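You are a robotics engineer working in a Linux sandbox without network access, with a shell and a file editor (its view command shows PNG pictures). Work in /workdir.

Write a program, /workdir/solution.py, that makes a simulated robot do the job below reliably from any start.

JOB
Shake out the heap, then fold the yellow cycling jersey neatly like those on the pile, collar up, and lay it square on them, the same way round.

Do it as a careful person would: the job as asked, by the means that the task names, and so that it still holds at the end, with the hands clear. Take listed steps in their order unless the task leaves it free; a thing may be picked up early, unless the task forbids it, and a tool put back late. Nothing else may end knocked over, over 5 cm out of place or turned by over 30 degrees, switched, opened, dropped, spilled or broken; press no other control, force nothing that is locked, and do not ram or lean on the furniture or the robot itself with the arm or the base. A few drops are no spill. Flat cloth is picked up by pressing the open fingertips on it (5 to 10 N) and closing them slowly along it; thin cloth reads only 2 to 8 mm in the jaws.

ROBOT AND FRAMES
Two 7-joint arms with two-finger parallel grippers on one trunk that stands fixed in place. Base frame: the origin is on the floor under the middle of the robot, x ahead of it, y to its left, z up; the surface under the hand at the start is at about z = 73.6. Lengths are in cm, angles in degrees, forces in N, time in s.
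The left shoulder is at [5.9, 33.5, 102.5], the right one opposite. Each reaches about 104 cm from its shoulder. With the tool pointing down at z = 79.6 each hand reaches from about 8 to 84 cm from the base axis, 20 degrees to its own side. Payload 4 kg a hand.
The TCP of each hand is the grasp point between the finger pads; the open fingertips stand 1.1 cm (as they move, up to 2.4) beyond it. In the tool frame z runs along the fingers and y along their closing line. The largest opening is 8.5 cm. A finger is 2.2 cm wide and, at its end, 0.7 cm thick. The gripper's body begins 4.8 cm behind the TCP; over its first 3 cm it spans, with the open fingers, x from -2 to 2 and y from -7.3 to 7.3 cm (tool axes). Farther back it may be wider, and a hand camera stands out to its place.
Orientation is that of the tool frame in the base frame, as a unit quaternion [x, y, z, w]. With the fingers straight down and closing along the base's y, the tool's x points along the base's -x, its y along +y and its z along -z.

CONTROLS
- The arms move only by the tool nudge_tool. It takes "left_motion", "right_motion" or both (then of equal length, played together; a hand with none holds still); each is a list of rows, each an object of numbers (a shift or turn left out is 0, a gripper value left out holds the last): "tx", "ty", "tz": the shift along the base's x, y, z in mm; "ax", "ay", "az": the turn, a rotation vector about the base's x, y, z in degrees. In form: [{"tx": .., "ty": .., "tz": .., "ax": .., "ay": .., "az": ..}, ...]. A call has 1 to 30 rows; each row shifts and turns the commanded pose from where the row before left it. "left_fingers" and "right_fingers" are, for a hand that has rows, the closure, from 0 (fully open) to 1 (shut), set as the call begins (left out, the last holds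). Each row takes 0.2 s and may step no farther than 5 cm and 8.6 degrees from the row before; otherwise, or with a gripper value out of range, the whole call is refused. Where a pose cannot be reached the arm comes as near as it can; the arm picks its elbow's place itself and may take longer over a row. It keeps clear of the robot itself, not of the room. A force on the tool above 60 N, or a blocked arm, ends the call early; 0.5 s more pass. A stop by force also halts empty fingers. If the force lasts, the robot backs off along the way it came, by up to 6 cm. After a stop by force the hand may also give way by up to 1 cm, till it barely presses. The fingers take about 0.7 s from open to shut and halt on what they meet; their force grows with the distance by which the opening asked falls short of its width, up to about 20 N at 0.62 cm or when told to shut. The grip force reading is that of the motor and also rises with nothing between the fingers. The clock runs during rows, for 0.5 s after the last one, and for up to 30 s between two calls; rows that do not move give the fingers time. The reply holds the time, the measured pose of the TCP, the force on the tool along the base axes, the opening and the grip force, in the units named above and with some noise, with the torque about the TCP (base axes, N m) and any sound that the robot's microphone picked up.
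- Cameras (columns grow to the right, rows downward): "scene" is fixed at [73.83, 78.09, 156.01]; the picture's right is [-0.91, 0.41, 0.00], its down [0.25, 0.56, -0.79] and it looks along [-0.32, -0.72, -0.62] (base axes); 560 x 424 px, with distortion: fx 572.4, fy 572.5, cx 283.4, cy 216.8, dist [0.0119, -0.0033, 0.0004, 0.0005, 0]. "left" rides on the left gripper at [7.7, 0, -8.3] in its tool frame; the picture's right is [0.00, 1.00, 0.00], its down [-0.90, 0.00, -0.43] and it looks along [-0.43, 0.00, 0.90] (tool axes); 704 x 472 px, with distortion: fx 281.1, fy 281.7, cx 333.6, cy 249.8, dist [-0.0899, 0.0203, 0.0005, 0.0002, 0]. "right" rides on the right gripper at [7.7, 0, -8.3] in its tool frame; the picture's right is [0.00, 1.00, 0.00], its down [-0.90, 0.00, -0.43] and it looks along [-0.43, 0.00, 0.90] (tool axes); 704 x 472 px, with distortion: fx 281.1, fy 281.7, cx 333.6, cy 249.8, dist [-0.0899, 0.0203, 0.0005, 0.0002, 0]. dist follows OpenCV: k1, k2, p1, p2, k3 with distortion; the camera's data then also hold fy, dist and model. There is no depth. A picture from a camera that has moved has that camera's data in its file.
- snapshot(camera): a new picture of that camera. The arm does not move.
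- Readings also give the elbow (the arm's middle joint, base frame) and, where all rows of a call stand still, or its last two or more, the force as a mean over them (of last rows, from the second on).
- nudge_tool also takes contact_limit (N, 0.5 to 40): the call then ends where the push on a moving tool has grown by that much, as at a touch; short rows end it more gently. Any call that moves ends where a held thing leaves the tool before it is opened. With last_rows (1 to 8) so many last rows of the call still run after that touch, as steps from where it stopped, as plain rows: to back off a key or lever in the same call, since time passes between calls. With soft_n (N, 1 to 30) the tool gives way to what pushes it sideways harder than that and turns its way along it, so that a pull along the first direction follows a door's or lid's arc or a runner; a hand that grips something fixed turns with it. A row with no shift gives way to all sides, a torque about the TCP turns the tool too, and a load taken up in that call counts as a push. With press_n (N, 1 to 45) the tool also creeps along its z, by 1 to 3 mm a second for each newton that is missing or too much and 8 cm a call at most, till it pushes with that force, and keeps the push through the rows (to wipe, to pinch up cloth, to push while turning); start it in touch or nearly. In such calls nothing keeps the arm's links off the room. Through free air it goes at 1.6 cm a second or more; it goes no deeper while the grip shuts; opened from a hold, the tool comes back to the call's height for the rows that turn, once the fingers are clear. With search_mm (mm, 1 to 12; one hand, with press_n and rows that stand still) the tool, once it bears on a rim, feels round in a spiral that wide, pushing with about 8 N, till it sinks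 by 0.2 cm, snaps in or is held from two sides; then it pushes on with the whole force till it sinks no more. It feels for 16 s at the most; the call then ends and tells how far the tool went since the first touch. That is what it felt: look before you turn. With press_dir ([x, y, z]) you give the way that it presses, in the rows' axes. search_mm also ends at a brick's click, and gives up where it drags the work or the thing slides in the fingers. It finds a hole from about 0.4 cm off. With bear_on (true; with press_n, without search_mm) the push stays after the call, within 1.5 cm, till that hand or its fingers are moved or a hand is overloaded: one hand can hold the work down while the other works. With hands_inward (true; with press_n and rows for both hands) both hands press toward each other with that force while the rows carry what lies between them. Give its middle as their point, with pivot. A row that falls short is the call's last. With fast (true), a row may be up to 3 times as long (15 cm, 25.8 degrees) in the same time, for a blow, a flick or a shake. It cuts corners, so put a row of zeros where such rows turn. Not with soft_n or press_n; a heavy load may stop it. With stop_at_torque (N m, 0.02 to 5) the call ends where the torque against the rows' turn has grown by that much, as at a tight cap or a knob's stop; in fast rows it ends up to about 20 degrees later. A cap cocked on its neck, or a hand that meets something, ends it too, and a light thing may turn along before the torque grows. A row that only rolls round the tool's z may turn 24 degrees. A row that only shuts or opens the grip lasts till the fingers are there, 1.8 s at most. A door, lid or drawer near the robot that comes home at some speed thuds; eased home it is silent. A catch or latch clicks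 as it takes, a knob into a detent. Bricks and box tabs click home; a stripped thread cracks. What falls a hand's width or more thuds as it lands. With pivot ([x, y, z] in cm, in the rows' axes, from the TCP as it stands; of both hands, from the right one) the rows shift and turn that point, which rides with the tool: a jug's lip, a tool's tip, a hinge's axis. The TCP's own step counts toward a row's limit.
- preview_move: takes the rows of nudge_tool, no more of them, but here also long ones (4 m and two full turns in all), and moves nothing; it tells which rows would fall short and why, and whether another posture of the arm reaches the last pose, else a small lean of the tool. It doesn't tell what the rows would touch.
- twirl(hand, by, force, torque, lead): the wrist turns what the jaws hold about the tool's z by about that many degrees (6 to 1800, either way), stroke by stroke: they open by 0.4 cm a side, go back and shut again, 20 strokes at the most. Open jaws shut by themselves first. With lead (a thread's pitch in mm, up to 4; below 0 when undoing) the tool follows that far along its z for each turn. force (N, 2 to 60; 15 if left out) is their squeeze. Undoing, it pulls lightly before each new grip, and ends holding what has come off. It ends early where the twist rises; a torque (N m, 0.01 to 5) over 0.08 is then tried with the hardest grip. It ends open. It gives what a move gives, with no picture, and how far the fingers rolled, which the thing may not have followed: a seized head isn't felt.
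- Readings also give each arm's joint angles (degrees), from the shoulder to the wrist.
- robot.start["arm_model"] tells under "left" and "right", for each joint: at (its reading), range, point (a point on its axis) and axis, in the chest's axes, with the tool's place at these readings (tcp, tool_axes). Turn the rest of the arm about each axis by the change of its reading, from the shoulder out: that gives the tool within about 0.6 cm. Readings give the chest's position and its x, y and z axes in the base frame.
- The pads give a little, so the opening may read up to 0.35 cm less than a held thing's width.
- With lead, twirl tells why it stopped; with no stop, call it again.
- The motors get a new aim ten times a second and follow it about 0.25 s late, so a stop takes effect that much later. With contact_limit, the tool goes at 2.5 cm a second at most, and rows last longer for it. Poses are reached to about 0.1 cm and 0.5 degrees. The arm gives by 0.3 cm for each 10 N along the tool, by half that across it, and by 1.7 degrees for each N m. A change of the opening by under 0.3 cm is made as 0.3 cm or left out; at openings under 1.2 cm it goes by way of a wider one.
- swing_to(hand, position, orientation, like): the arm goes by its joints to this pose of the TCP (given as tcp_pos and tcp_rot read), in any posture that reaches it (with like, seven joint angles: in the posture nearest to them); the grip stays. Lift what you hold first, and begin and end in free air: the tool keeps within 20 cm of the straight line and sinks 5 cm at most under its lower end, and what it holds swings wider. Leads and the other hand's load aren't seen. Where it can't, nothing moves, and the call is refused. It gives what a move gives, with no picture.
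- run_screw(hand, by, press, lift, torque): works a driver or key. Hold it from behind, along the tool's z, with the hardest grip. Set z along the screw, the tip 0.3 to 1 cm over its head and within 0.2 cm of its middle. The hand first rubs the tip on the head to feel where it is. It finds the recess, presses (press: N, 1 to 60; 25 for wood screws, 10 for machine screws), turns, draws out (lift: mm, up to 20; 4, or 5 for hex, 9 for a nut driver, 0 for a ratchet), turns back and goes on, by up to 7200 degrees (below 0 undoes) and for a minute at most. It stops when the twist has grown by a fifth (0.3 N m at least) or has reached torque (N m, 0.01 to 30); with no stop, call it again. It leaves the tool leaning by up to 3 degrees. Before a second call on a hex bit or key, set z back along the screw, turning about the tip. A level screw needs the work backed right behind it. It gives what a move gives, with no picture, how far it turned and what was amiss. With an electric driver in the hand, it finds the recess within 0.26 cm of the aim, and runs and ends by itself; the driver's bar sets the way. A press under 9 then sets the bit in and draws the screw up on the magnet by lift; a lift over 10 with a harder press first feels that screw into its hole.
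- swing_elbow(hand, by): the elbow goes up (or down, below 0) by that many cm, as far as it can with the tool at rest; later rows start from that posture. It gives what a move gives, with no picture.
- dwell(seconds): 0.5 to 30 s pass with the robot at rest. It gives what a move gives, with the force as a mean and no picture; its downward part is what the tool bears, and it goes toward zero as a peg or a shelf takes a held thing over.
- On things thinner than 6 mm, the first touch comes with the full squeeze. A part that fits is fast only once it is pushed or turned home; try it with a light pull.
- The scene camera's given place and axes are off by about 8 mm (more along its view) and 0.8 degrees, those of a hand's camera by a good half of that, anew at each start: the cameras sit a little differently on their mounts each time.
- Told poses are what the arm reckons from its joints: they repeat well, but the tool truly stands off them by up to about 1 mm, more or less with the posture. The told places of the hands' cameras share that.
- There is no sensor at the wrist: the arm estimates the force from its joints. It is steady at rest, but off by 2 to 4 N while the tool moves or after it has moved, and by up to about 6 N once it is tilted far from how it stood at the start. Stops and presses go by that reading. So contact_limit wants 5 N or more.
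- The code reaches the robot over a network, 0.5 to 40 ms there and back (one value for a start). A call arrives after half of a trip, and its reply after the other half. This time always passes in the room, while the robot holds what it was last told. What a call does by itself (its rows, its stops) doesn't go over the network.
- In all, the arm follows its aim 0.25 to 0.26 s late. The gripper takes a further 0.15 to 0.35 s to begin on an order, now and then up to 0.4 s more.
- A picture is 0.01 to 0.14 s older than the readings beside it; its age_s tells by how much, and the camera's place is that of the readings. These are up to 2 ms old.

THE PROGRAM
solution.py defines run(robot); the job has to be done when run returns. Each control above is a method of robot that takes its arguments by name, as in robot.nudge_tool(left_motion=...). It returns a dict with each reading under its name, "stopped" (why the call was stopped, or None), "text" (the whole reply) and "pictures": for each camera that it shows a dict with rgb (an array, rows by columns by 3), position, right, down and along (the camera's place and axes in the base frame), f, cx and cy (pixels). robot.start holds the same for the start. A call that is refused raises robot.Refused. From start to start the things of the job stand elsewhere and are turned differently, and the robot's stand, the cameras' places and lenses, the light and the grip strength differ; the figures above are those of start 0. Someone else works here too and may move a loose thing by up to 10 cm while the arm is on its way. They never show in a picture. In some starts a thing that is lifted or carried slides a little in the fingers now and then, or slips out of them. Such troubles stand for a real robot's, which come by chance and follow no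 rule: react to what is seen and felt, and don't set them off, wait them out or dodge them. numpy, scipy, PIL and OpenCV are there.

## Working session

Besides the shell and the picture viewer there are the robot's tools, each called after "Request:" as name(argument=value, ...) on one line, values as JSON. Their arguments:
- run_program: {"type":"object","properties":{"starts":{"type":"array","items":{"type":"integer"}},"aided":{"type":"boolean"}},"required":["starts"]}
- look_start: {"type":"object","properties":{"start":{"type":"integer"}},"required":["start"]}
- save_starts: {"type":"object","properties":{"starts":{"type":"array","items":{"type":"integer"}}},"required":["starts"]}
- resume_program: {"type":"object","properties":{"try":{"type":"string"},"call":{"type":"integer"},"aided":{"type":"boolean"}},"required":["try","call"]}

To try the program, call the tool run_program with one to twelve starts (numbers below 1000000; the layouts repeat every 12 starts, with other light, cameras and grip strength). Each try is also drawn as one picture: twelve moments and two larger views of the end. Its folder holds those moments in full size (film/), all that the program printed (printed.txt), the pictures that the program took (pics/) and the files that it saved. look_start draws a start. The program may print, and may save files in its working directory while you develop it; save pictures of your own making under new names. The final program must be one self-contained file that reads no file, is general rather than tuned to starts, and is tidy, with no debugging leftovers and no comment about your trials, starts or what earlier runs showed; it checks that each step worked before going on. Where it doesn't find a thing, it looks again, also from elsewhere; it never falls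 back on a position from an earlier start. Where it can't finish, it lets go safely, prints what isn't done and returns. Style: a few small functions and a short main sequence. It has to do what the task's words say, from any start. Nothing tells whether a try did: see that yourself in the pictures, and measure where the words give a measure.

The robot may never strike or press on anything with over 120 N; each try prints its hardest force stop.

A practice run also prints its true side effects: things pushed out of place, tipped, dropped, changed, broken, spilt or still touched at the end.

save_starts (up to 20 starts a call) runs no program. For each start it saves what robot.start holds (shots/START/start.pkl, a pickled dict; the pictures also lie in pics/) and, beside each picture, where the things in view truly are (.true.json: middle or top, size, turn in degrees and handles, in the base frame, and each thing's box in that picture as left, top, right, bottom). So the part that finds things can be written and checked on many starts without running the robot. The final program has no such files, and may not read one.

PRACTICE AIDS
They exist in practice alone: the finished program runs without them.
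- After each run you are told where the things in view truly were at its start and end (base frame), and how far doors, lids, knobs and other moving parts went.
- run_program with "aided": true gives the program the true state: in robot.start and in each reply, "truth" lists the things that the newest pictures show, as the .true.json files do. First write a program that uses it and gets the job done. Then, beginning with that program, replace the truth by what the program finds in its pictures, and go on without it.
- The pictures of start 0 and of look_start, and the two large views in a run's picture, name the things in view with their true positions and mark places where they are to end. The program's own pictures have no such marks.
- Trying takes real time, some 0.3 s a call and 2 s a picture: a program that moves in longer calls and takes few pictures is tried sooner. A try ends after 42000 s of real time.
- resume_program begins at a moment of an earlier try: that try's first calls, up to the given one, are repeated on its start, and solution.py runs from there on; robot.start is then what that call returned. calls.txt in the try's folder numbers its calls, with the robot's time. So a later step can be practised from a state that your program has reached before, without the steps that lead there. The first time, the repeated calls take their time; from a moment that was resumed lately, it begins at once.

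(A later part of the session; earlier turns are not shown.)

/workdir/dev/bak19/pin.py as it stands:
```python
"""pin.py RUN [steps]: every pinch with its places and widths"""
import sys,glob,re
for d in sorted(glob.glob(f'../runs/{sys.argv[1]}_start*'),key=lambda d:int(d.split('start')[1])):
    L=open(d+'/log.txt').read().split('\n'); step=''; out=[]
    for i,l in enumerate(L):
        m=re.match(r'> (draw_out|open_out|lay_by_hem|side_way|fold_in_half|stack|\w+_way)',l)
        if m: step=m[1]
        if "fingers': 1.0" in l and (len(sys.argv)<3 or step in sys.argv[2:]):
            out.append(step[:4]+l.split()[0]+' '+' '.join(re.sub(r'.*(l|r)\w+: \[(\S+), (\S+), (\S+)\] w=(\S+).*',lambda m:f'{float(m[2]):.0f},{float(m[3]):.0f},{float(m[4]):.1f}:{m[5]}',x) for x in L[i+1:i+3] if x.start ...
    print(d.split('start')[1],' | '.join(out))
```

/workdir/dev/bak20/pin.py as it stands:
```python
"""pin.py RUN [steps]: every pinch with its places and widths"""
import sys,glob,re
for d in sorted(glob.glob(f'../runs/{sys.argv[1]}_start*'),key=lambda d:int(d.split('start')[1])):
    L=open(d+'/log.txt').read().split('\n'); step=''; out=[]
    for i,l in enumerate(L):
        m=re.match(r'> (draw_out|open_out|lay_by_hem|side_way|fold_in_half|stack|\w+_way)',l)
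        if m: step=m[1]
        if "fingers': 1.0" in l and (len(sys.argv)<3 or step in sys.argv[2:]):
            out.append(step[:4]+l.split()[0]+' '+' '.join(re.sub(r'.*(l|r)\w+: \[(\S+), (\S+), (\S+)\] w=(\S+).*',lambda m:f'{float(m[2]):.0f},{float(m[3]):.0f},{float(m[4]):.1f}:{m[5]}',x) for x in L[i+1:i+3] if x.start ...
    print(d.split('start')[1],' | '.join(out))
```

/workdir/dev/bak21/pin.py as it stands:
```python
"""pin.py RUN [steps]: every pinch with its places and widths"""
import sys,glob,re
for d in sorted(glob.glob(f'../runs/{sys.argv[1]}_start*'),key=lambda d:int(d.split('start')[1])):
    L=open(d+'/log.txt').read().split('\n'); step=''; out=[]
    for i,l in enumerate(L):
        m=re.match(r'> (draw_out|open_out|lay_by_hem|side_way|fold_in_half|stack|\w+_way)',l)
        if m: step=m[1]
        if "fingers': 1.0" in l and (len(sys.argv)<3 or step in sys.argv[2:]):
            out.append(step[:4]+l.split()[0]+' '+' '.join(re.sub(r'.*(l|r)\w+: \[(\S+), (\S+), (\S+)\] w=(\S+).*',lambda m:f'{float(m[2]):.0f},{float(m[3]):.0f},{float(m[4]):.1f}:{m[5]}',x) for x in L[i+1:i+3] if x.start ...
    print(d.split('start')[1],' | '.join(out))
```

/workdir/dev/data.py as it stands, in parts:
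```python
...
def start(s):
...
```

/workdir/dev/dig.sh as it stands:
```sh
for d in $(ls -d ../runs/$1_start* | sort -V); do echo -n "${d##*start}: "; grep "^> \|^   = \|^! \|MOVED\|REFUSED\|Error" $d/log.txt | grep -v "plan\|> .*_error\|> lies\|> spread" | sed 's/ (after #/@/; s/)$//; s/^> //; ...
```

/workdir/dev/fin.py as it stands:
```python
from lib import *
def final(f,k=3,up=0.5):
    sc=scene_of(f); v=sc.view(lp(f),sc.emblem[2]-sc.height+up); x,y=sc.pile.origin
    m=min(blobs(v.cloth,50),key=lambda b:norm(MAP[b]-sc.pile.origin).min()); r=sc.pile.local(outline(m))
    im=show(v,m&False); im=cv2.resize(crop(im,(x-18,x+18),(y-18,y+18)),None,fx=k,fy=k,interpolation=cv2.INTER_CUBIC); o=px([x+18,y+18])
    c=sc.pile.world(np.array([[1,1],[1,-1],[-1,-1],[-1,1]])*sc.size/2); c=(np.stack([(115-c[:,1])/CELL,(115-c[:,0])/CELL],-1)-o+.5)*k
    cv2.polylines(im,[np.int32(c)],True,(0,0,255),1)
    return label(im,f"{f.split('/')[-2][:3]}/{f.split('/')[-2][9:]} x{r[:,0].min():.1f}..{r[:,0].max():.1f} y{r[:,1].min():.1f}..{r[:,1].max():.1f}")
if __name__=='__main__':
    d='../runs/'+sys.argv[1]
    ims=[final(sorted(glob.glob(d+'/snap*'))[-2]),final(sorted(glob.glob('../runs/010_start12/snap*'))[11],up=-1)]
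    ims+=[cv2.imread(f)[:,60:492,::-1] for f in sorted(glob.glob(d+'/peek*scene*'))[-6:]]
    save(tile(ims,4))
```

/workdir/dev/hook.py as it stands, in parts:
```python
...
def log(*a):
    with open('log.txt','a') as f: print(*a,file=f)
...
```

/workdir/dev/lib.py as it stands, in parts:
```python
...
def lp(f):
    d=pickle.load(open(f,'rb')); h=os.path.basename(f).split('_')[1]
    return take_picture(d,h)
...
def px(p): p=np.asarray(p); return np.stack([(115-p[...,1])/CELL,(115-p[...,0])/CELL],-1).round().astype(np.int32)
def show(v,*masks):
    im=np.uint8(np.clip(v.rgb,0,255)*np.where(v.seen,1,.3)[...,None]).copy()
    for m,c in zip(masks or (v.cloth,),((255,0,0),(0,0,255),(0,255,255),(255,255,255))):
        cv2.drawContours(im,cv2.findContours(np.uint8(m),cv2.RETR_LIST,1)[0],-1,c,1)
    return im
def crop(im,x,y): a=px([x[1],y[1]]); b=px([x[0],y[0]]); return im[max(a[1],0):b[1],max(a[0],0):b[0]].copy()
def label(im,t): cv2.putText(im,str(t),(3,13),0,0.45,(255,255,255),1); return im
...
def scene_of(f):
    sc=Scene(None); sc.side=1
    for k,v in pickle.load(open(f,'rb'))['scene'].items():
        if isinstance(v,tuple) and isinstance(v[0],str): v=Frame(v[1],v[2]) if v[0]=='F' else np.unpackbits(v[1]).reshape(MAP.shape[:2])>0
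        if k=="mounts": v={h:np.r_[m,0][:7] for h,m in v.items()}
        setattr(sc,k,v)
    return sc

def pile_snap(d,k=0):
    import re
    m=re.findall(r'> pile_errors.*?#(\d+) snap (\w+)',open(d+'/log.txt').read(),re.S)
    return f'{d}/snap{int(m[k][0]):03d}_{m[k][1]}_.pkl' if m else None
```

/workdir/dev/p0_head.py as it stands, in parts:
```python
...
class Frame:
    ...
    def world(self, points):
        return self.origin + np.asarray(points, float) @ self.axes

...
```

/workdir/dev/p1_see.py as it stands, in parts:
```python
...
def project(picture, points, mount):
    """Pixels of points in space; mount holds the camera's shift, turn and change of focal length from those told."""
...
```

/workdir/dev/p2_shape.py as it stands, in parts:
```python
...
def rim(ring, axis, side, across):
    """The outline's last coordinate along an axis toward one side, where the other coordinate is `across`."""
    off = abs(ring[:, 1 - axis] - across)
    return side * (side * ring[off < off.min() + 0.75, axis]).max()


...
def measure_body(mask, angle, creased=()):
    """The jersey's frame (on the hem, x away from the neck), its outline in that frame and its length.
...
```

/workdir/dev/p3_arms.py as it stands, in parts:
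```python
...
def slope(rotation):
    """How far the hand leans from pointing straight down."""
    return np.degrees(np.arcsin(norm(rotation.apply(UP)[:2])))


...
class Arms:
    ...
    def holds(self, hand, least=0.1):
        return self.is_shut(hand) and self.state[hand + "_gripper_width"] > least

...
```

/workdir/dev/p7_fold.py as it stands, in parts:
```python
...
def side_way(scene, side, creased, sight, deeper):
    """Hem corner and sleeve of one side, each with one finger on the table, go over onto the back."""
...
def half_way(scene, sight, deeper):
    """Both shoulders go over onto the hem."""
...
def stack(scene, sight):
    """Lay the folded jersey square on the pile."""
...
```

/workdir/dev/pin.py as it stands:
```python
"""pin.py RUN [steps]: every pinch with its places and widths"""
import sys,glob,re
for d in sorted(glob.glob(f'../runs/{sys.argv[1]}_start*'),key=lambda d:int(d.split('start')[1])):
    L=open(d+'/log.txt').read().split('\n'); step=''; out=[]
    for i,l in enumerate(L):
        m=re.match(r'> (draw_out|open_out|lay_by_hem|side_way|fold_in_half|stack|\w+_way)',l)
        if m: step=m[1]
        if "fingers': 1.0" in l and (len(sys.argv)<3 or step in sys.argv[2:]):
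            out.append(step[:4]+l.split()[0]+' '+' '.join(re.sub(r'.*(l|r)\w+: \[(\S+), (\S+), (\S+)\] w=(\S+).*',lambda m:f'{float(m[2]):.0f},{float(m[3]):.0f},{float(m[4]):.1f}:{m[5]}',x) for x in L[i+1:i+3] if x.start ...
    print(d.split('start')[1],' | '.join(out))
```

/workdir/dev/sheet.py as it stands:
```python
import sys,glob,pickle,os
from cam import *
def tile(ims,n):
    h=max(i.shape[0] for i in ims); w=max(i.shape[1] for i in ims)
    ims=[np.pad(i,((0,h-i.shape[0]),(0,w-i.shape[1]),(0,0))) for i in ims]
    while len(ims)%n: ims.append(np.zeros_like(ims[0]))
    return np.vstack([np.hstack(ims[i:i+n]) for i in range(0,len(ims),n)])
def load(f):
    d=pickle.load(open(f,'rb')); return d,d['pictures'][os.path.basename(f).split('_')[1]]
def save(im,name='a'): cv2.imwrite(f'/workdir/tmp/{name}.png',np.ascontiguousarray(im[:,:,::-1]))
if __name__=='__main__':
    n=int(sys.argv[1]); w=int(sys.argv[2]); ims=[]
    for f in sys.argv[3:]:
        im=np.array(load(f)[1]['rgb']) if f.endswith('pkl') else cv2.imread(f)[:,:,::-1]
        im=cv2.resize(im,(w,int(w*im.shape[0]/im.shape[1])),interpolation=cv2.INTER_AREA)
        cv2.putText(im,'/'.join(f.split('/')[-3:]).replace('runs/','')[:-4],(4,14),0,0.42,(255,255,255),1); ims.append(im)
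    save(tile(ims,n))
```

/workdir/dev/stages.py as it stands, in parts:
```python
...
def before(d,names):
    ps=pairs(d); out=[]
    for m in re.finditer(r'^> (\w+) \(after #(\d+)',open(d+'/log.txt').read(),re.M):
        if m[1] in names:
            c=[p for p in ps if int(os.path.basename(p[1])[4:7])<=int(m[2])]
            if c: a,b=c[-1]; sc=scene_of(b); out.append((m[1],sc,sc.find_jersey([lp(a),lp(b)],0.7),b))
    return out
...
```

```bash
cd /workdir/dev; mkdir -p bak23; cp p[0-9]_*.py bak23/; bash dig.sh 023; S=300 C=6 python3 ends.py 023
```

```text
40: draw_out@41 open_out@57 pull_taut@65 open_out@77 pull_taut@86 lay_by_hem@98 =1.0 side_way@117 =0.6 side_way@133 =1.2 fold_in_half@150 =[0.2 0.4 1.1] stack@169 stack_way@172 =[2.  2.5 0.4 2.4] !'the jersey does not lie square on the  put_down@189 take_off_pile@192 draw_out@195 draw_out@211 open_out@227 pull_taut@235 open_out@247 pull_taut@255 open_out@267 pull_taut@277 open_out@289 pull_taut@298 lay_by_hem@311 =1.0 side_way@329 =1.6 side_way@345 =1.8 fold_in_half@361 =[2.1 1.  2.1] !'the folded jersey is not neat' put_down@378 take_off_pile@380 draw_out@388 open_out@404 pull_taut@412 open_out@424 pull_taut@432 !'the cloth slipped out of the jaws' !'the cloth slipped out of the jaws' !'the cloth slipped out of the jaws' put_down@434 take_off_pile@437 draw_out@445 open_out@461 pull_taut@469 open_out@481 pull_taut@489 !'the cloth slipped out of the jaws' !'the cloth slipped out of the jaws' !'the cloth slipped out of the jaws' put_down@491 take_off_pile@494 draw_out@502 open_out@518 pull_taut@526 open_out@538 pull_taut@546 open_out@558 pull_taut@566 draw_out@578 open_out@594 pull_taut@602 open_out@614 pull_taut@623 open_out@635 pull_taut@644 draw_out@655 open_out@671 pull_taut@679 open_out@691 pull_taut@699 open_out@711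 pull_taut@719 !'the jersey would not lie flat' put_down@731 take_off_pile@733 draw_out@741 open_out@758 pull_taut@766 open_out@778 pull_taut@786 open_out@798 pull_taut@806 open_out@818 pull_taut@827 draw_out@839 open_out@855 pull_taut@864 open_out@876 pull_taut@884 lay_by_hem@896 =1.0 side_way@914 =0.3 side_way@930 =0.6 fold_in_half@946 =[0.3 0.5 1.1] stack@963 stack_way@966 =[1.3 1.8 0.6 1.1]   #985 [15323s
41: draw_out@41 open_out@57 pull_taut@66 open_out@78 pull_taut@86 lay_by_hem@98 =1.0 side_way@115 =1.8 side_way@131 =3.0 fold_in_half@149 =[0.3 0.8 1.6] stack@168 stack_way@171 =[2.2 3.  0.8 1. ]   #190 [4942s
42: draw_out@41 open_out@57 pull_taut@65 open_out@77 pull_taut@85 lay_by_hem@96 =1.0 side_way@113 =0.9 side_way@129 =0.9 fold_in_half@146 =[0.6 0.9 0.4] stack@180 stack_way@183 =[2.1 2.2 0.9 1.8]   #202 [4869s
43: draw_out@43 open_out@59 pull_taut@67 open_out@78 pull_taut@86 lay_by_hem@97 =1.0 side_way@114 =1.5 side_way@131 =1.2 fold_in_half@147 =[0.4 0.8 0.6] stack@166 stack_way@169 =[0.7 1.4 0.7 0.9]   #189 [4801s
44: draw_out@41 open_out@57 pull_taut@66 open_out@77 pull_taut@85 lay_by_hem@96 =1.0 side_way@113 =0.6 side_way@129 =0.9 fold_in_half@145 =[1.1 0.6 0.7] stack@164 stack_way@167 =[0.9 1.7 1.  1.2]   #186 [4612s
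45: draw_out@41 open_out@57 pull_taut@65 open_out@76 pull_taut@84 lay_by_hem@95 =1.0 side_way@112 =0.5 side_way@128 =0.9 fold_in_half@145 =[0.7 0.7 0.6] stack@162 stack_way@165 =[1.8 3.  0.4 1. ]   #184 [4626s
46: draw_out@41 open_out@57 pull_taut@65 open_out@76 pull_taut@84 lay_by_hem@95 =1.0 side_way@112 =1.2 side_way@128 =1.4 fold_in_half@144 =[0.7 0.9 0.8] stack@162 stack_way@165 =[1.5 2.  0.9 1.8]   #185 [4681s
47: draw_out@41 open_out@57 pull_taut@65 open_out@76 pull_taut@85 lay_by_hem@96 =1.0 side_way@113 =0.4 side_way@129 =0.9 fold_in_half@145 =[0.8 1.4 0.5] stack@165 stack_way@168 =[1.2 1.8 0.9 1.4]   #187 [4893s
48: draw_out@41 open_out@57 pull_taut@65 open_out@76 pull_taut@84 lay_by_hem@96 =1.0 side_way@113 =1.0 side_way@128 =1.5 fold_in_half@145 =[0.5 0.6 1.3] stack@162 stack_way@165 =[1.4 2.6 0.6 1.7]   #185 [4717s
49: draw_out@41 open_out@57 pull_taut@65 open_out@76 pull_taut@84 lay_by_hem@95 =1.0 side_way@112 =0.5 side_way@128 =0.7 fold_in_half@144 =[0.2 0.5 0.7] stack@163 stack_way@166 =[1.3 2.4 0.5 0.8]   #186 [4590s
50: draw_out@41 open_out@57 pull_taut@65 open_out@77 pull_taut@85 lay_by_hem@97 =1.0 side_way@115 =0.8 side_way@131 =1.3 fold_in_half@148 =[0.6 0.4 1. ] stack@167 stack_way@170 =[1.6 2.1 0.8 1.9]   #189 [5064s
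51: draw_out@41 open_out@57 pull_taut@65 open_out@77 pull_taut@85 lay_by_hem@97 =1.0 side_way@114 =1.8 side_way@129 =1.4 fold_in_half@145 =[0.4 0.5 0.4] stack@163 stack_way@166 =[0.9 1.8 0.9 0.6]   #185 [4813s
```

View /workdir/tmp/a.png

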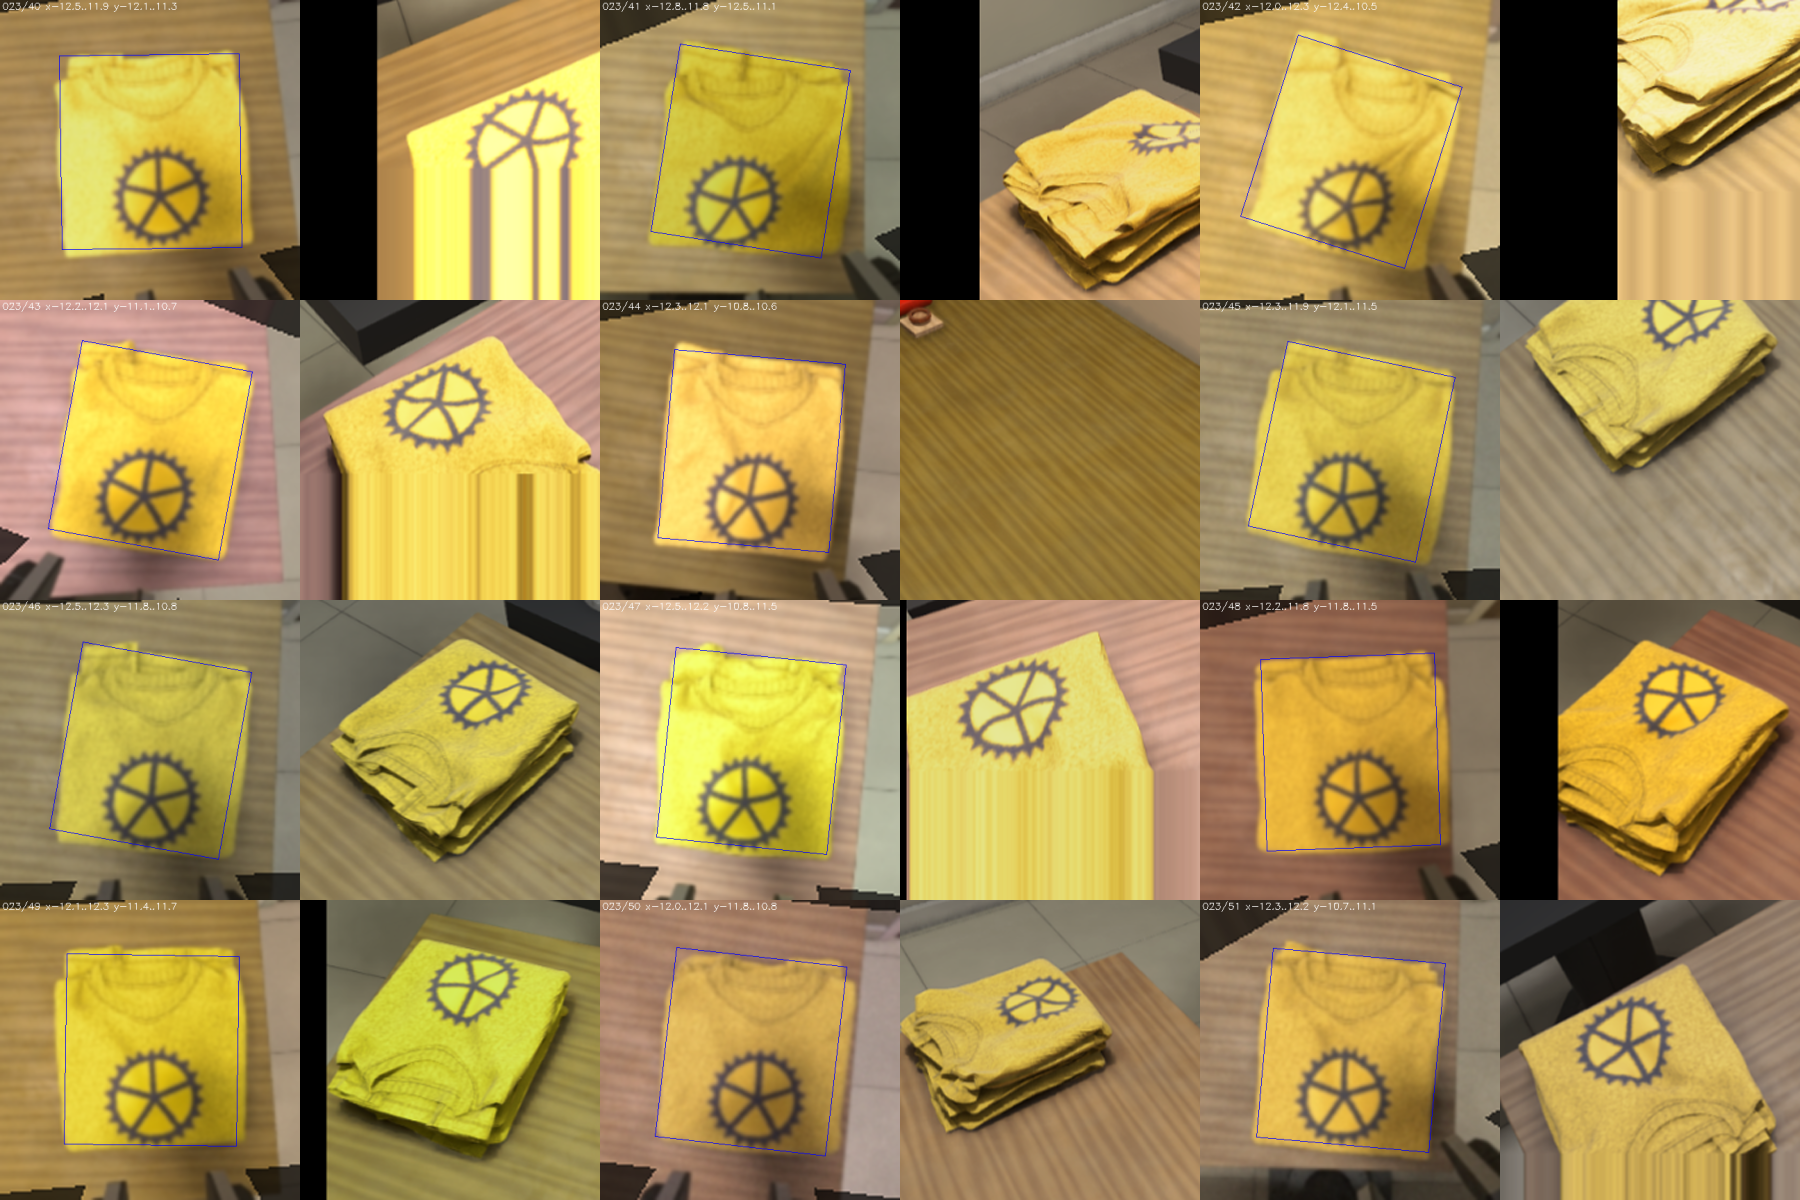

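```bash
cd /workdir/dev; cat lks.py t31.py; python3 t31.py 023; python3 lks.py 023 40
```

```text
"""lks.py RUN start[:first:last] ... : all looks, small; red=hem corners, blue=sleeve ends, green=neck, x=next pinch"""
from lib import *
import re
from looks import sights
k=float(os.environ.get('K',.8)); ims=[]
def px(p): return int((115-p[1])/CELL),int((115-p[0])/CELL)
for a in sys.argv[2:]:
    s,*r=a.split(':'); d=f'../runs/{sys.argv[1]}_start{s}'; lo,hi=(int(r[0]),int(r[1])) if r else (0,9999)
    txt=open(d+'/log.txt').read()
    plans={int(m[1]):eval(m[2]) for m in re.finditer(r'> plan \(after #(\d+)\)\n +cost \d+ (\{.*\})',txt)}
    for sc,si,f in sights(d):
        n=int(os.path.basename(f)[4:7])
        if si is None or not lo<=n<=hi: continue
        p=MAP[si.mask]; x,y=(p.min(0)+p.max(0))/2; x=max(x,40)
        v=min(si.views,key=lambda v:v.rgb[si.mask&v.seen].mean()+1000*(~v.seen[si.mask]).mean())
        im=np.ascontiguousarray(show(v,si.mask&False))
        for t in pickle.load(open(f,'rb')).get('truth') or []:
            if 'own_corners' in t:
                for c,col in zip(t['own_corners']+[t['neck']],[(255,0,0),(255,0,255),(0,200,255),(0,0,255),(0,150,0)]): cv2.circle(im,px(c),4,col,-1)
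        for c in plans.get(n,{}).values(): cv2.drawMarker(im,px(c),(0,0,0),cv2.MARKER_TILTED_CROSS,9,2)
        im=cv2.resize(crop(im,(x-26,x+26),(y-33,y+33)),None,fx=k,fy=k,interpolation=cv2.INTER_AREA)
        ims.append(label(im,f'{s} #{n} {x:.0f},{y:.0f}'))
save(tile(ims,int(os.environ.get('C',6))))
import re,glob,sys,numpy as np
for run in sys.argv[1:]:
  for d in sorted(glob.glob(f'../runs/{run}_start*')):
    t=open(d+'/log.txt').read(); out=[]
    for m in list(re.finditer('> pull_taut',t))[:2]:
        g=lambda s:[(h,np.array(eval(p)),float(w)) for h,p,w in re.findall(r'(left|right): (\[.*?\]) w=(\S+)',s)]
        A=g(t[m.start()-300:m.start()])[-2:]; B=g(t[m.end():m.end()+1200])[:3]; o=[a for a in A if a[0]!=B[0][0]][0]
        out.append(f"{np.linalg.norm(A[0][1]-A[1][1]):.0f}>{np.linalg.norm(B[0][1]-o[1]):.0f}{'S' if 'STOP' in t[m.end():m.end()+150] else ' '} w {A[0][2]:.2f},{A[1][2]:.2f}>{B[1][2]:.2f},{B[2][2]:.2f}")
    print(d[8:11],d[17:].ljust(2),' | '.join(out))
023 40 44>48S w 0.35,0.64>0.35,0.64 | 42>48  w 0.35,0.49>0.35,0.49
023 41 42>52  w 0.40,0.35>0.40,0.35 | 43>47S w 0.35,0.59>0.35,0.59
023 42 41>51S w 0.44,0.48>0.44,0.48 | 44>48  w 0.44,0.68>0.44,0.68
023 43 41>51  w 0.48,0.17>0.48,0.17 | 45>48  w 0.45,0.64>0.45,0.64
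023 44 41>51  w 0.48,0.56>0.48,0.53 | 45>48  w 0.44,0.68>0.44,0.68
023 45 40>50  w 0.56,0.60>0.56,0.60 | 44>47  w 0.44,0.48>0.44,0.48
023 46 41>51  w 0.31,0.48>0.31,0.48 | 44>48  w 0.41,0.61>0.41,0.61
023 47 42>49S w 0.43,0.64>0.43,0.64 | 39>45S w 0.41,0.64>0.41,0.64
023 48 40>45S w 0.44,0.65>0.44,0.65 | 40>45S w 0.36,0.65>0.36,0.65
023 49 42>45S w 0.32,0.76>0.32,0.76 | 40>48  w 0.49,0.59>0.49,0.59
023 50 44>51S w 0.32,0.97>0.32,0.97 | 44>47S w 0.41,0.69>0.41,0.69
023 51 42>49S w 0.48,0.55>0.48,0.55 | 46>48  w 0.48,0.71>0.48,0.71
```

View /workdir/tmp/a.png

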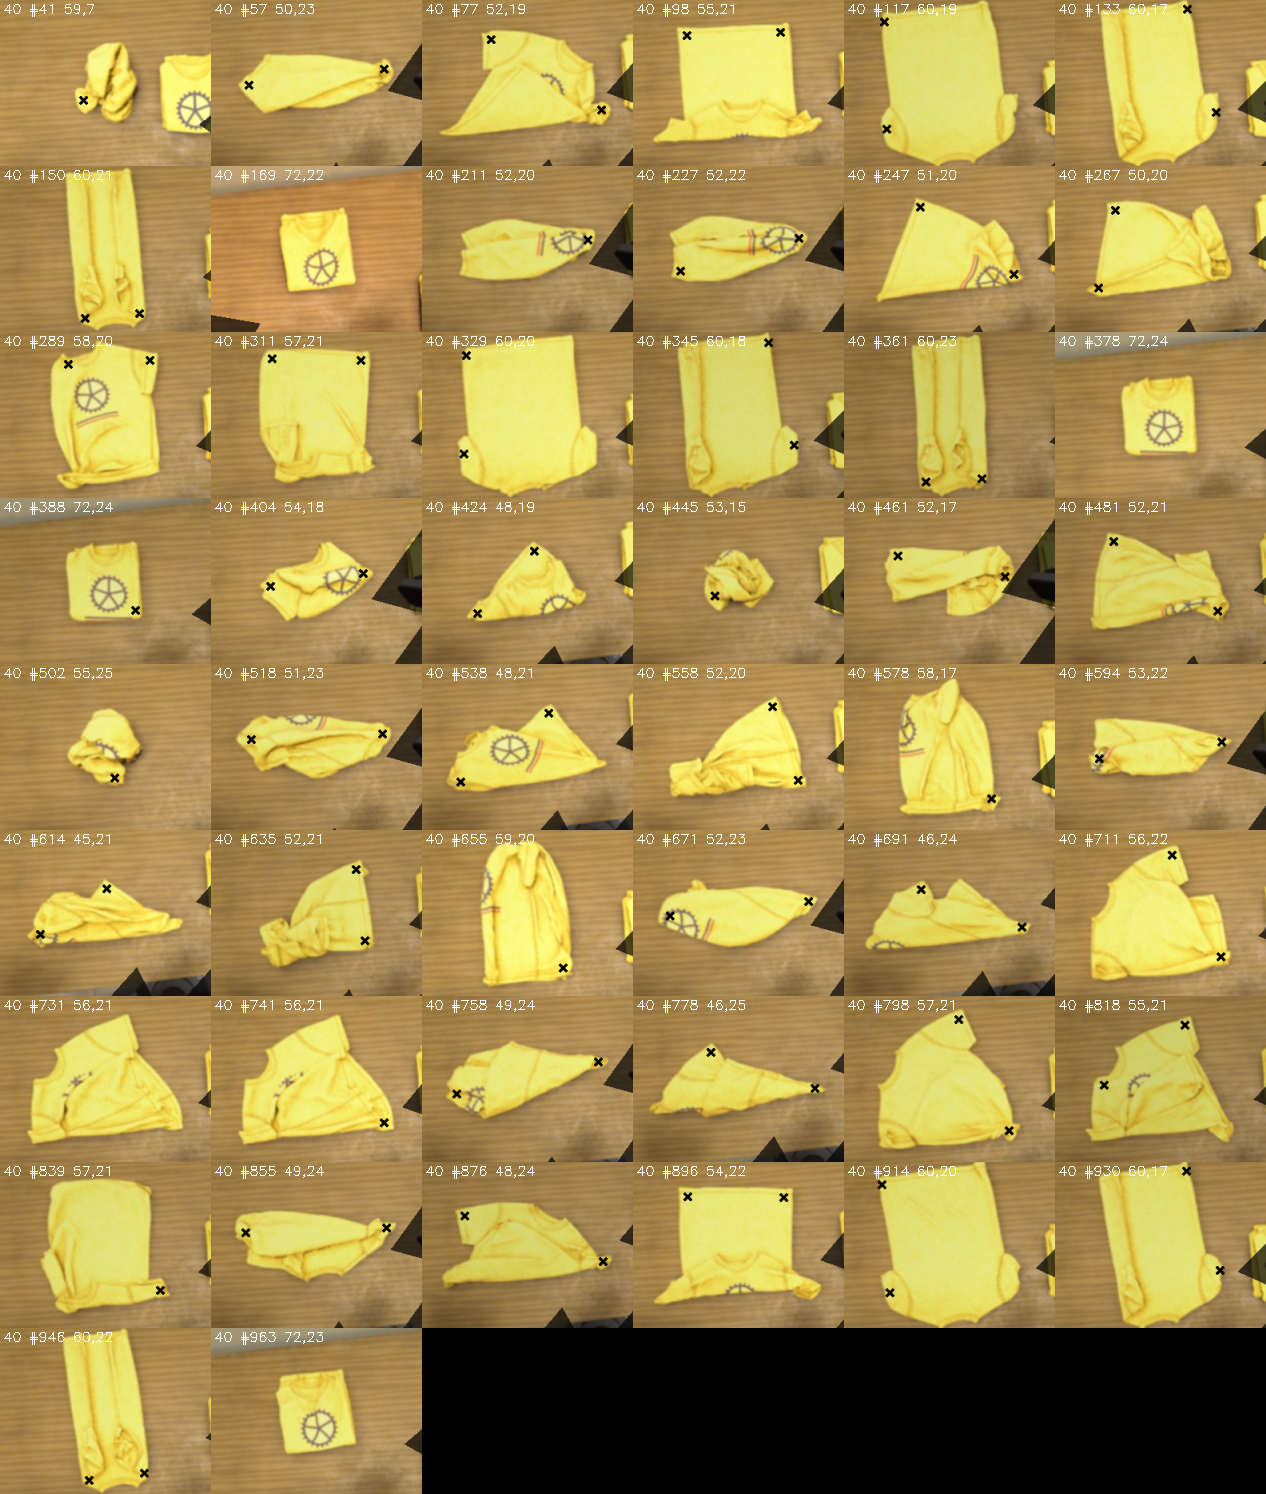

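```bash
cd /workdir/dev; cat > cmp.py <<'E'
"""cmp.py RUN start[:k|:p] ...: fine top view in the pile's frame, with the pile's true outline (blue) and 2.5 cm round it (red)"""
from lib import *
import re
ims=[]; K=int(os.environ.get('K',13))
for a in sys.argv[2:]:
    s,k=(a+':-1').split(':')[:2]; d=f'../runs/{sys.argv[1]}_start{s}'
    if k=='p': m=re.search(r'> stack .*?#(\d+) snap (\w+)',open(d+'/log.txt').read(),re.S); f=f'{d}/snap{int(m[1]):03d}_{m[2]}_.pkl'
    else: f=pile_snap(d,int(k))
    sc=scene_of(f); p=lp(f); u=np.arange(16,-16,-1/K); G=sc.pile.world(np.stack(np.meshgrid(u,u,indexing='ij'),-1))
    P=project(p,np.dstack([G,np.full(G.shape[:2],sc.emblem[2]+(-.3 if k=='p' else 2.3))]),sc.mounts[p.hand]).astype(np.float32)
    im=cv2.remap(p.rgb,P,None,cv2.INTER_CUBIC)
    for m,c in ((0,(0,0,255)),(2.5,(255,0,0))): cv2.rectangle(im,(int((16-10.75-m)*K),int((16-12.2-m)*K)),(int((16+10.75+m)*K),int((16+12.2+m)*K)),c,1)
    ims.append(label(im,a)); print(a,sc.size.round(1),[m.round(2).tolist()[2::4] for m in sc.mounts.values()])
save(tile(ims,4))
E
python3 cmp.py 023 49:p 40:0 41 42 43 44 45 46 47 48 50 51
```

```text
49:p [22.9 20.7] [[0.0, 0.0], [0.16, 0.0]]
40:0 [23.  20.7] [[0.15, 0.01], [-0.42, -0.02]]
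41 [22.7 20.6] [[-0.19, -0.01], [0.31, 0.01]]
42 [22.8 20.6] [[0.44, 0.02], [-0.04, -0.0]]
43 [23.  20.7] [[-0.27, -0.0], [-0.32, -0.01]]
44 [22.7 20.6] [[0.1, 0.01], [0.03, -0.0]]
45 [22.7 20.6] [[-0.36, -0.01], [0.06, -0.0]]
46 [22.8 20.6] [[-0.24, 0.0], [0.04, 0.0]]
47 [22.9 20.5] [[0.1, 0.0], [-0.13, -0.0]]
48 [23.  20.8] [[-0.35, -0.01], [0.09, -0.01]]
50 [22.8 20.5] [[-0.64, -0.02], [0.08, -0.01]]
51 [22.8 20.7] [[0.07, 0.0], [-0.12, -0.0]]
```

View /workdir/tmp/a.png

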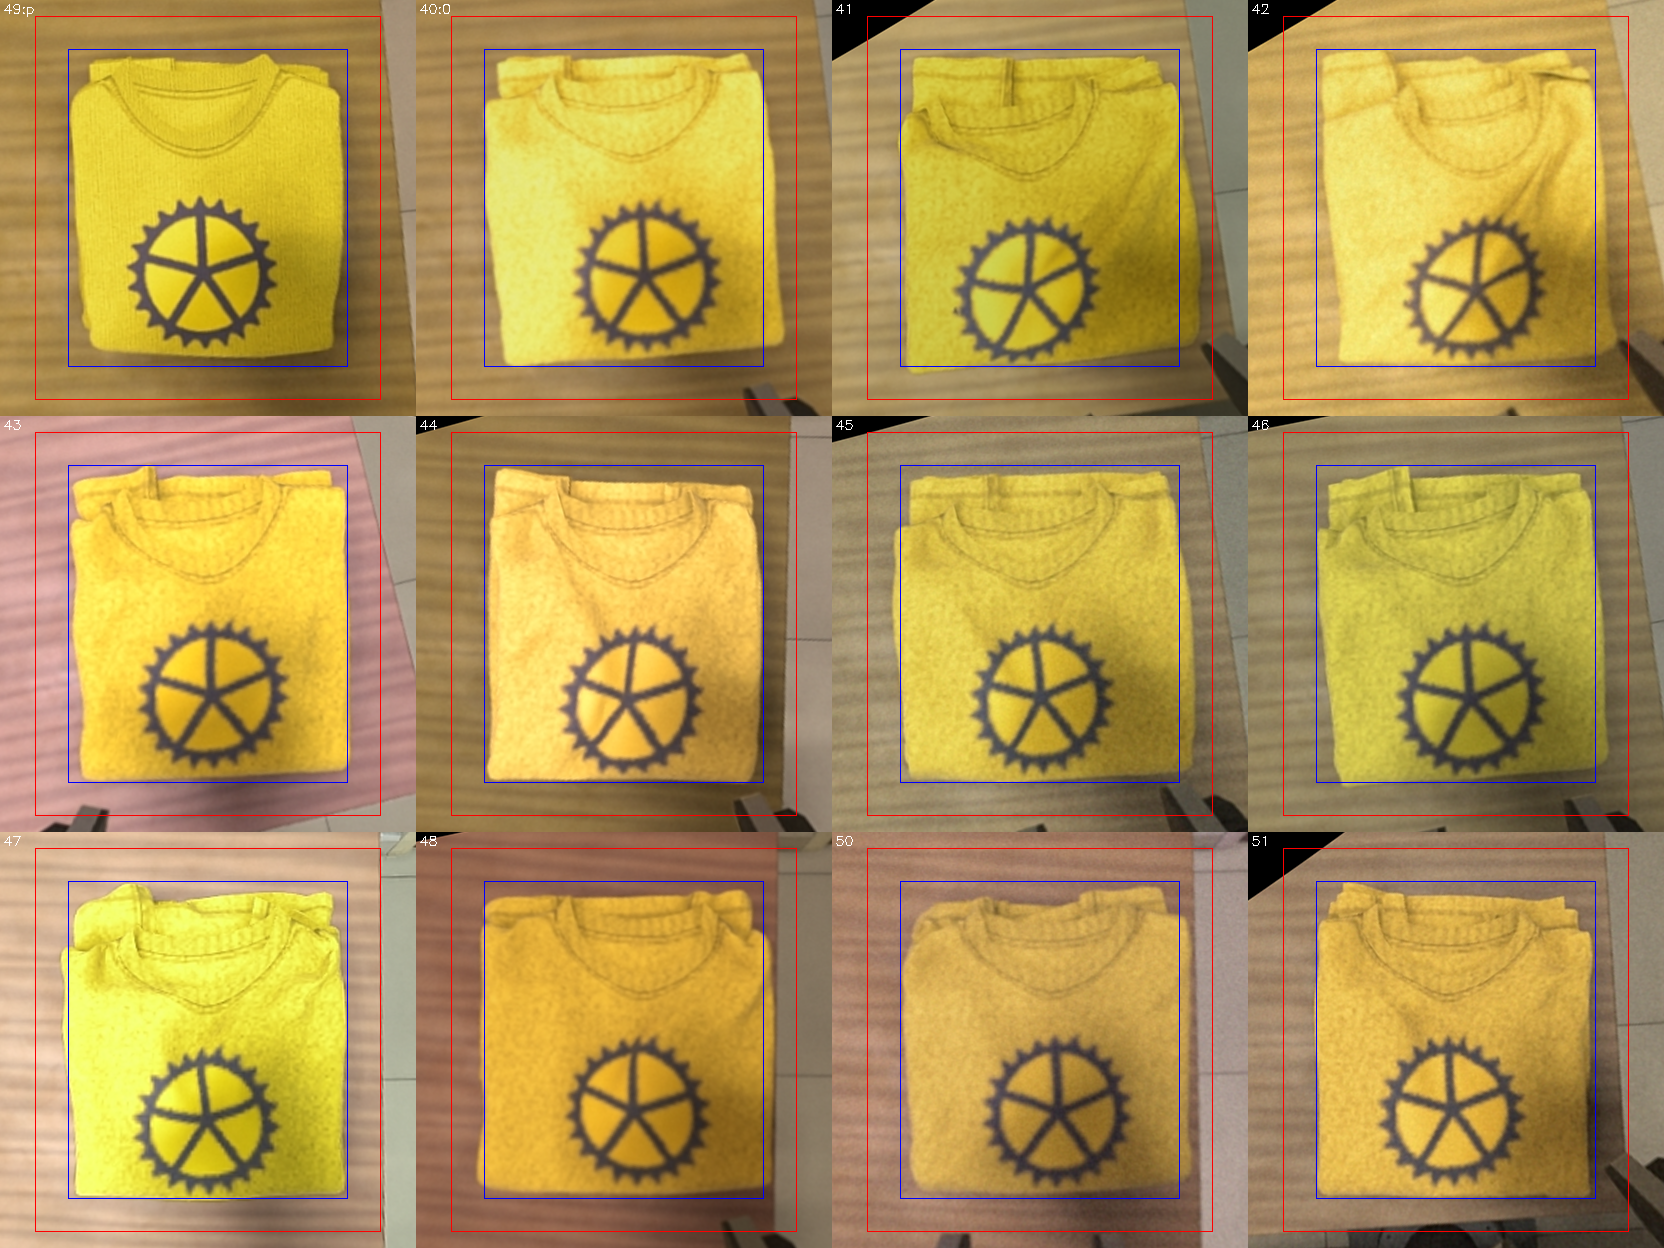

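View /workdir/runs/023_start46/film.png

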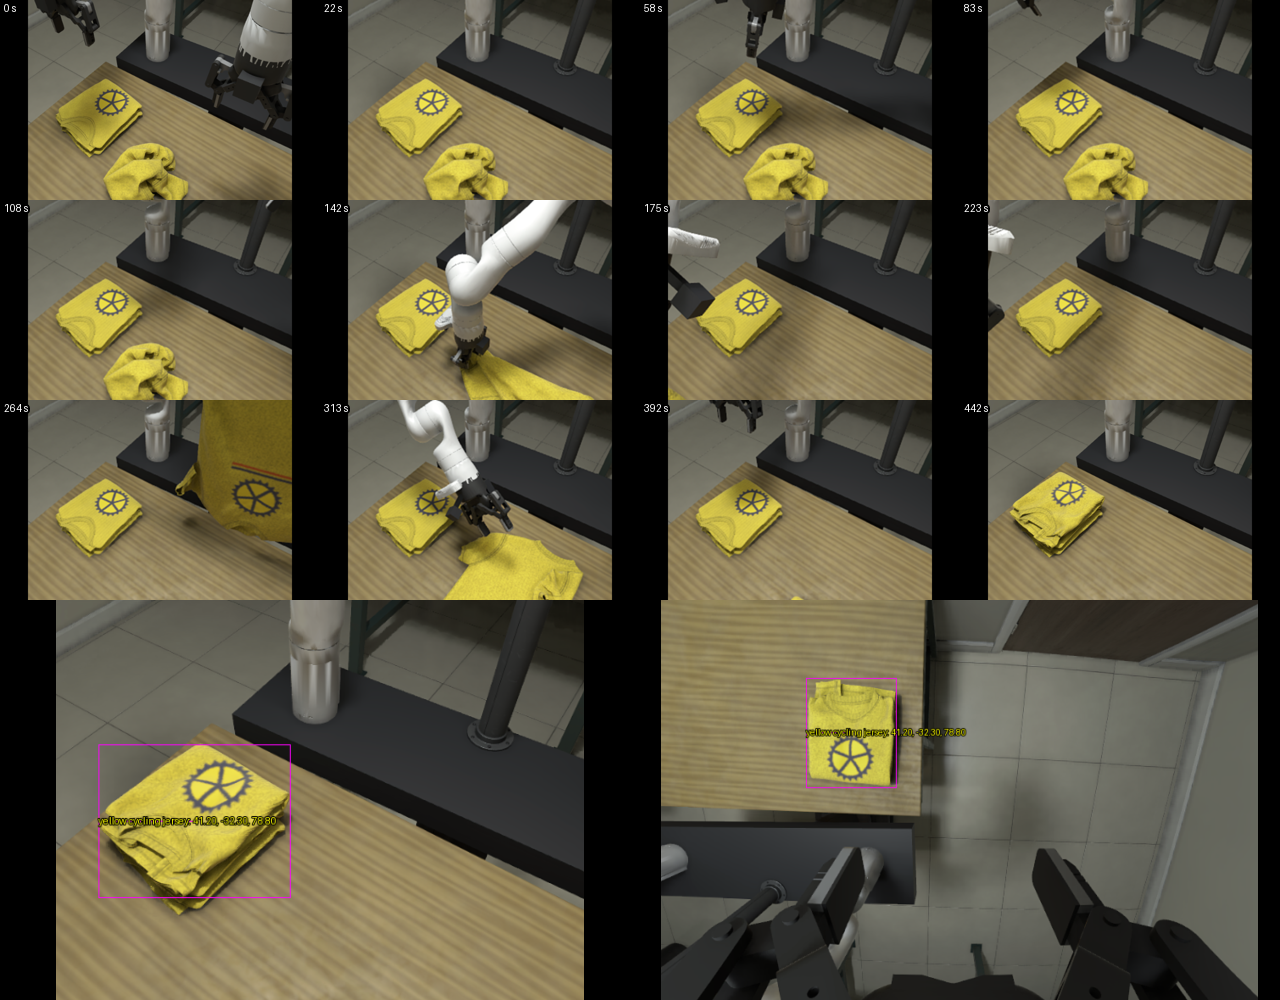

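```bash
cd /workdir/dev; cat stages.py; cat > t36.py <<'E'
"""the three looks round the side folds: axis, grips, ends; red = next outline"""
from lib import *
from stages import before
ims=[]
for a in sys.argv[2:]:
    s,k=(a+':0').split(':')[:2]; d=f'../runs/{sys.argv[1]}_start{s}'; B=before(d,['side_way','fold_in_half','packet_errors'])[4*int(k):][:4]
    for i,((n,sc,si,f),cr) in enumerate(zip(B,((),(1,),(1,-1)))):
        body,ring,L=measure_body(si.mask,sc.edge.angle,cr); w=half_way(sc,si,0) if i==2 else side_way(sc,1-2*i,cr,si,0)
        v=min(si.views,key=lambda v:np.nan_to_num(v.rgb[si.mask&v.seen].mean())+1000*(~v.seen[si.mask]).mean())
        im=show(v,B[i+1][2].mask); cv2.line(im,*map(tuple,px(body.world([[0,0],[-L,0]])).tolist()),(0,0,255))
        for h,x in w.holds.items():
            for p in (x.at,x.path[-1][0]): cv2.circle(im,tuple(px(p[:2]).tolist()),2,(0,0,0) if h=='left' else (0,120,255),-1)
        if i==0: x0,y0=body.world([-L/2,0])
        ims.append(label(cv2.resize(crop(im,(x0-28,x0+28),(y0-25,y0+25)),None,fx=1.45,fy=1.45,interpolation=cv2.INTER_CUBIC),a))
        print(a,i,'ang',round(body.angle,1),*[np.round([rim(ring,1,s,-k*L) for k in (.05,.3,.5,.73,.88)],1) for s in (1,-1)],'lean',[round(slope(r)) for p,r in w.stations[0].values()])
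save(tile(ims,6))
E
python3 t36.py 023 41 51 43 40:1 46 48; python3 pin.py 023 side_way | cut -c1-200
```

```text
"""stages.py RUN starts : the last look before each of the named steps, large, with a 5 cm grid of dots"""
from lib import *
import re
from looks import pairs
def before(d,names):
    ps=pairs(d); out=[]
    for m in re.finditer(r'^> (\w+) \(after #(\d+)',open(d+'/log.txt').read(),re.M):
        if m[1] in names:
            c=[p for p in ps if int(os.path.basename(p[1])[4:7])<=int(m[2])]
            if c: a,b=c[-1]; sc=scene_of(b); out.append((m[1],sc,sc.find_jersey([lp(a),lp(b)],0.7),b))
    return out
if __name__=='__main__':
    k=float(os.environ.get('K',1.5)); rows=[]; W=float(os.environ.get('W',23))
    for s in sys.argv[2:]:
        d=f'../runs/{sys.argv[1]}_start{s}'; ims=[]; c=None
        for n,sc,si,f in before(d,os.environ.get('N','fold_side fold_in_half stack').split()):
            p=MAP[si.mask]; c=(p.min(0)+p.max(0))/2 if c is None else c; x,y=c
            v=min(si.views,key=lambda v:v.rgb[si.mask&v.seen].mean()+1000*(~v.seen[si.mask]).mean())
            fr,size=fit_rectangle(si.mask,sc.edge.angle)
            im=show(v,si.mask&False); im[::20,::20]=0
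            im=cv2.resize(crop(im,(x-27,x+27),(y-W,y+W)),None,fx=k,fy=k,interpolation=cv2.INTER_CUBIC)
            ims.append(label(im,f'{s} #{os.path.basename(f)[4:7]} {size.round(1)} {fr.angle:.0f}'))
        if ims: rows.append(tile(ims,len(ims)))
    save(tile(rows,int(os.environ.get('C',1))))
41 0 ang 0.9 [17.2 17.2 17.1 20.2 17.3] [-16.8 -17.6 -17.5 -20.3 -18.3] lean [15, 50]
41 1 ang 3.9 [8.5 8.8 8.9 8.6 8.7] [-17.3 -18.1 -17.9 -21.1 -18.7] lean [20, 0]
41 2 ang 3.3 [7.3 8.5 8.8 8.7 8.9] [-11.7 -12.7 -13.  -13.1 -12.7] lean [0, 0]
51 0 ang 0.0 [16.5 17.2 17.2 21.2 17.6] [-15.9 -17.1 -16.8 -19.2 -17.4] lean [15, 55]
51 1 ang 3.4 [8.9 8.6 8.8 8.8 9. ] [-18.4 -18.8 -18.2 -20.5 -18.9] lean [15, 5]
51 2 ang 1.2 [9.5 9.3 9.4 8.9 9.1] [-10.8 -11.5 -11.6 -11.1 -10.6] lean [10, 5]
43 0 ang 5.1 [17.3 17.4 17.5 21.5 17.8] [-17.7 -17.5 -17.8 -21.  -18.3] lean [5, 0]
43 1 ang 6.9 [9.2 9.3 9.1 9.2 9.3] [-18.6 -18.6 -18.6 -22.4 -19.7] lean [0, 15]
43 2 ang 5.5 [9.3 9.6 9.5 9.4 9.5] [-10.7 -10.7 -10.6 -10.7 -10.7] lean [5, 0]
40:1 0 ang 3.4 [16.3 17.3 17.1 19.3 18.5] [-16.9 -17.4 -17.6 -22.6 -20.3] lean [10, 45]
40:1 1 ang 4.4 [11.8 11.7 11.6 11.7 11.7] [-16.6 -17.1 -17.6 -22.9 -20.9] lean [30, 0]
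40:1 2 ang 3.0 [12.  12.1 11.8 12.  12.1] [-8.8 -9.1 -9.2 -8.9 -8.8] lean [0, 5]
46 0 ang -3.3 [16.5 17.5 17.2 19.9 17.1] [-17.1 -17.5 -17.6 -21.2 -18.6] lean [25, 10]
46 1 ang -2.1 [9.6 9.2 9.3 9.6 9.7] [-18.2 -18.4 -18.5 -22.7 -19.7] lean [30, 0]
46 2 ang -3.0 [9.1 9.  9.2 9.5 9.6] [-10.  -10.3 -10.5 -10.4 -10.7] lean [5, 0]
48 0 ang -1.2 [17.3 17.  16.8 19.8 17.7] [-15.9 -17.5 -18.  -22.5 -18.8] lean [15, 45]
48 1 ang -0.7 [11.1 11.  10.9 11.  11.4] [-15.9 -16.8 -17.7 -22.4 -18.5] lean [30, 0]
48 2 ang -2.9 [11.8 11.6 11.5 11.6 11.8] [ -9.8 -10.  -10.   -9.9  -9.8] lean [0, 0]
40 side#124 79,39,76.1:0.29 44,38,75.9:0.35 | side#140 83,8,76.1:0.35 51,-0,76.2:0.41 | side#336 79,39,76.2:0.23 47,40,76.2:0.29 | side#352 83,8,76.2:0.23 51,0,76.1:0.35 | side#921 79,41,76.1:0.32 45,
41 side#122 80,42,77.5:0.33 46,44,77.3:0.4 | side#139 81,11,77.5:0.29 49,5,77.5:0.2
42 side#120 85,32,76.3:0.27 51,40,76.3:0.31 | side#136 80,1,76.3:0.31 47,-0,76.5:0.37
43 side#122 69,18,77.6:0.36 35,20,77.7:0.36 | side#138 40,-21,77.8:0.39 72,-14,77.7:0.31
44 side#121 80,26,75.9:0.24 47,34,75.9:0.32 | side#136 76,-5,75.9:0.36 42,-6,75.8:0.24
45 side#119 78,26,77.8:0.28 45,31,77.8:0.32 | side#136 77,-6,77.7:0.36 43,-10,77.6:0.28
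46 side#119 78,23,76.2:0.27 45,28,76.3:0.37 | side#135 75,-9,76.2:0.31 43,-11,76.2:0.37
47 side#120 73,15,77.8:0.32 39,22,77.8:0.32 | side#137 38,-19,77.9:0.32 69,-16,77.7:0.24
48 side#120 81,35,76.3:0.23 47,38,76.3:0.29 | side#136 81,3,76.2:0.23 48,-3,76.3:0.21
49 side#119 77,30,76.8:0.32 43,32,76.9:0.32 | side#135 79,-1,76.8:0.27 47,-9,76.9:0.41
50 side#122 86,15,76.9:0.24 58,21,76.9:0.2 | side#138 54,-20,77.0:0.41 83,-18,76.7:0.24
51 side#121 80,46,76.9:0.23 46,50,76.7:0.32 | side#136 80,16,77.0:0.32 48,12,77.1:0.32
```

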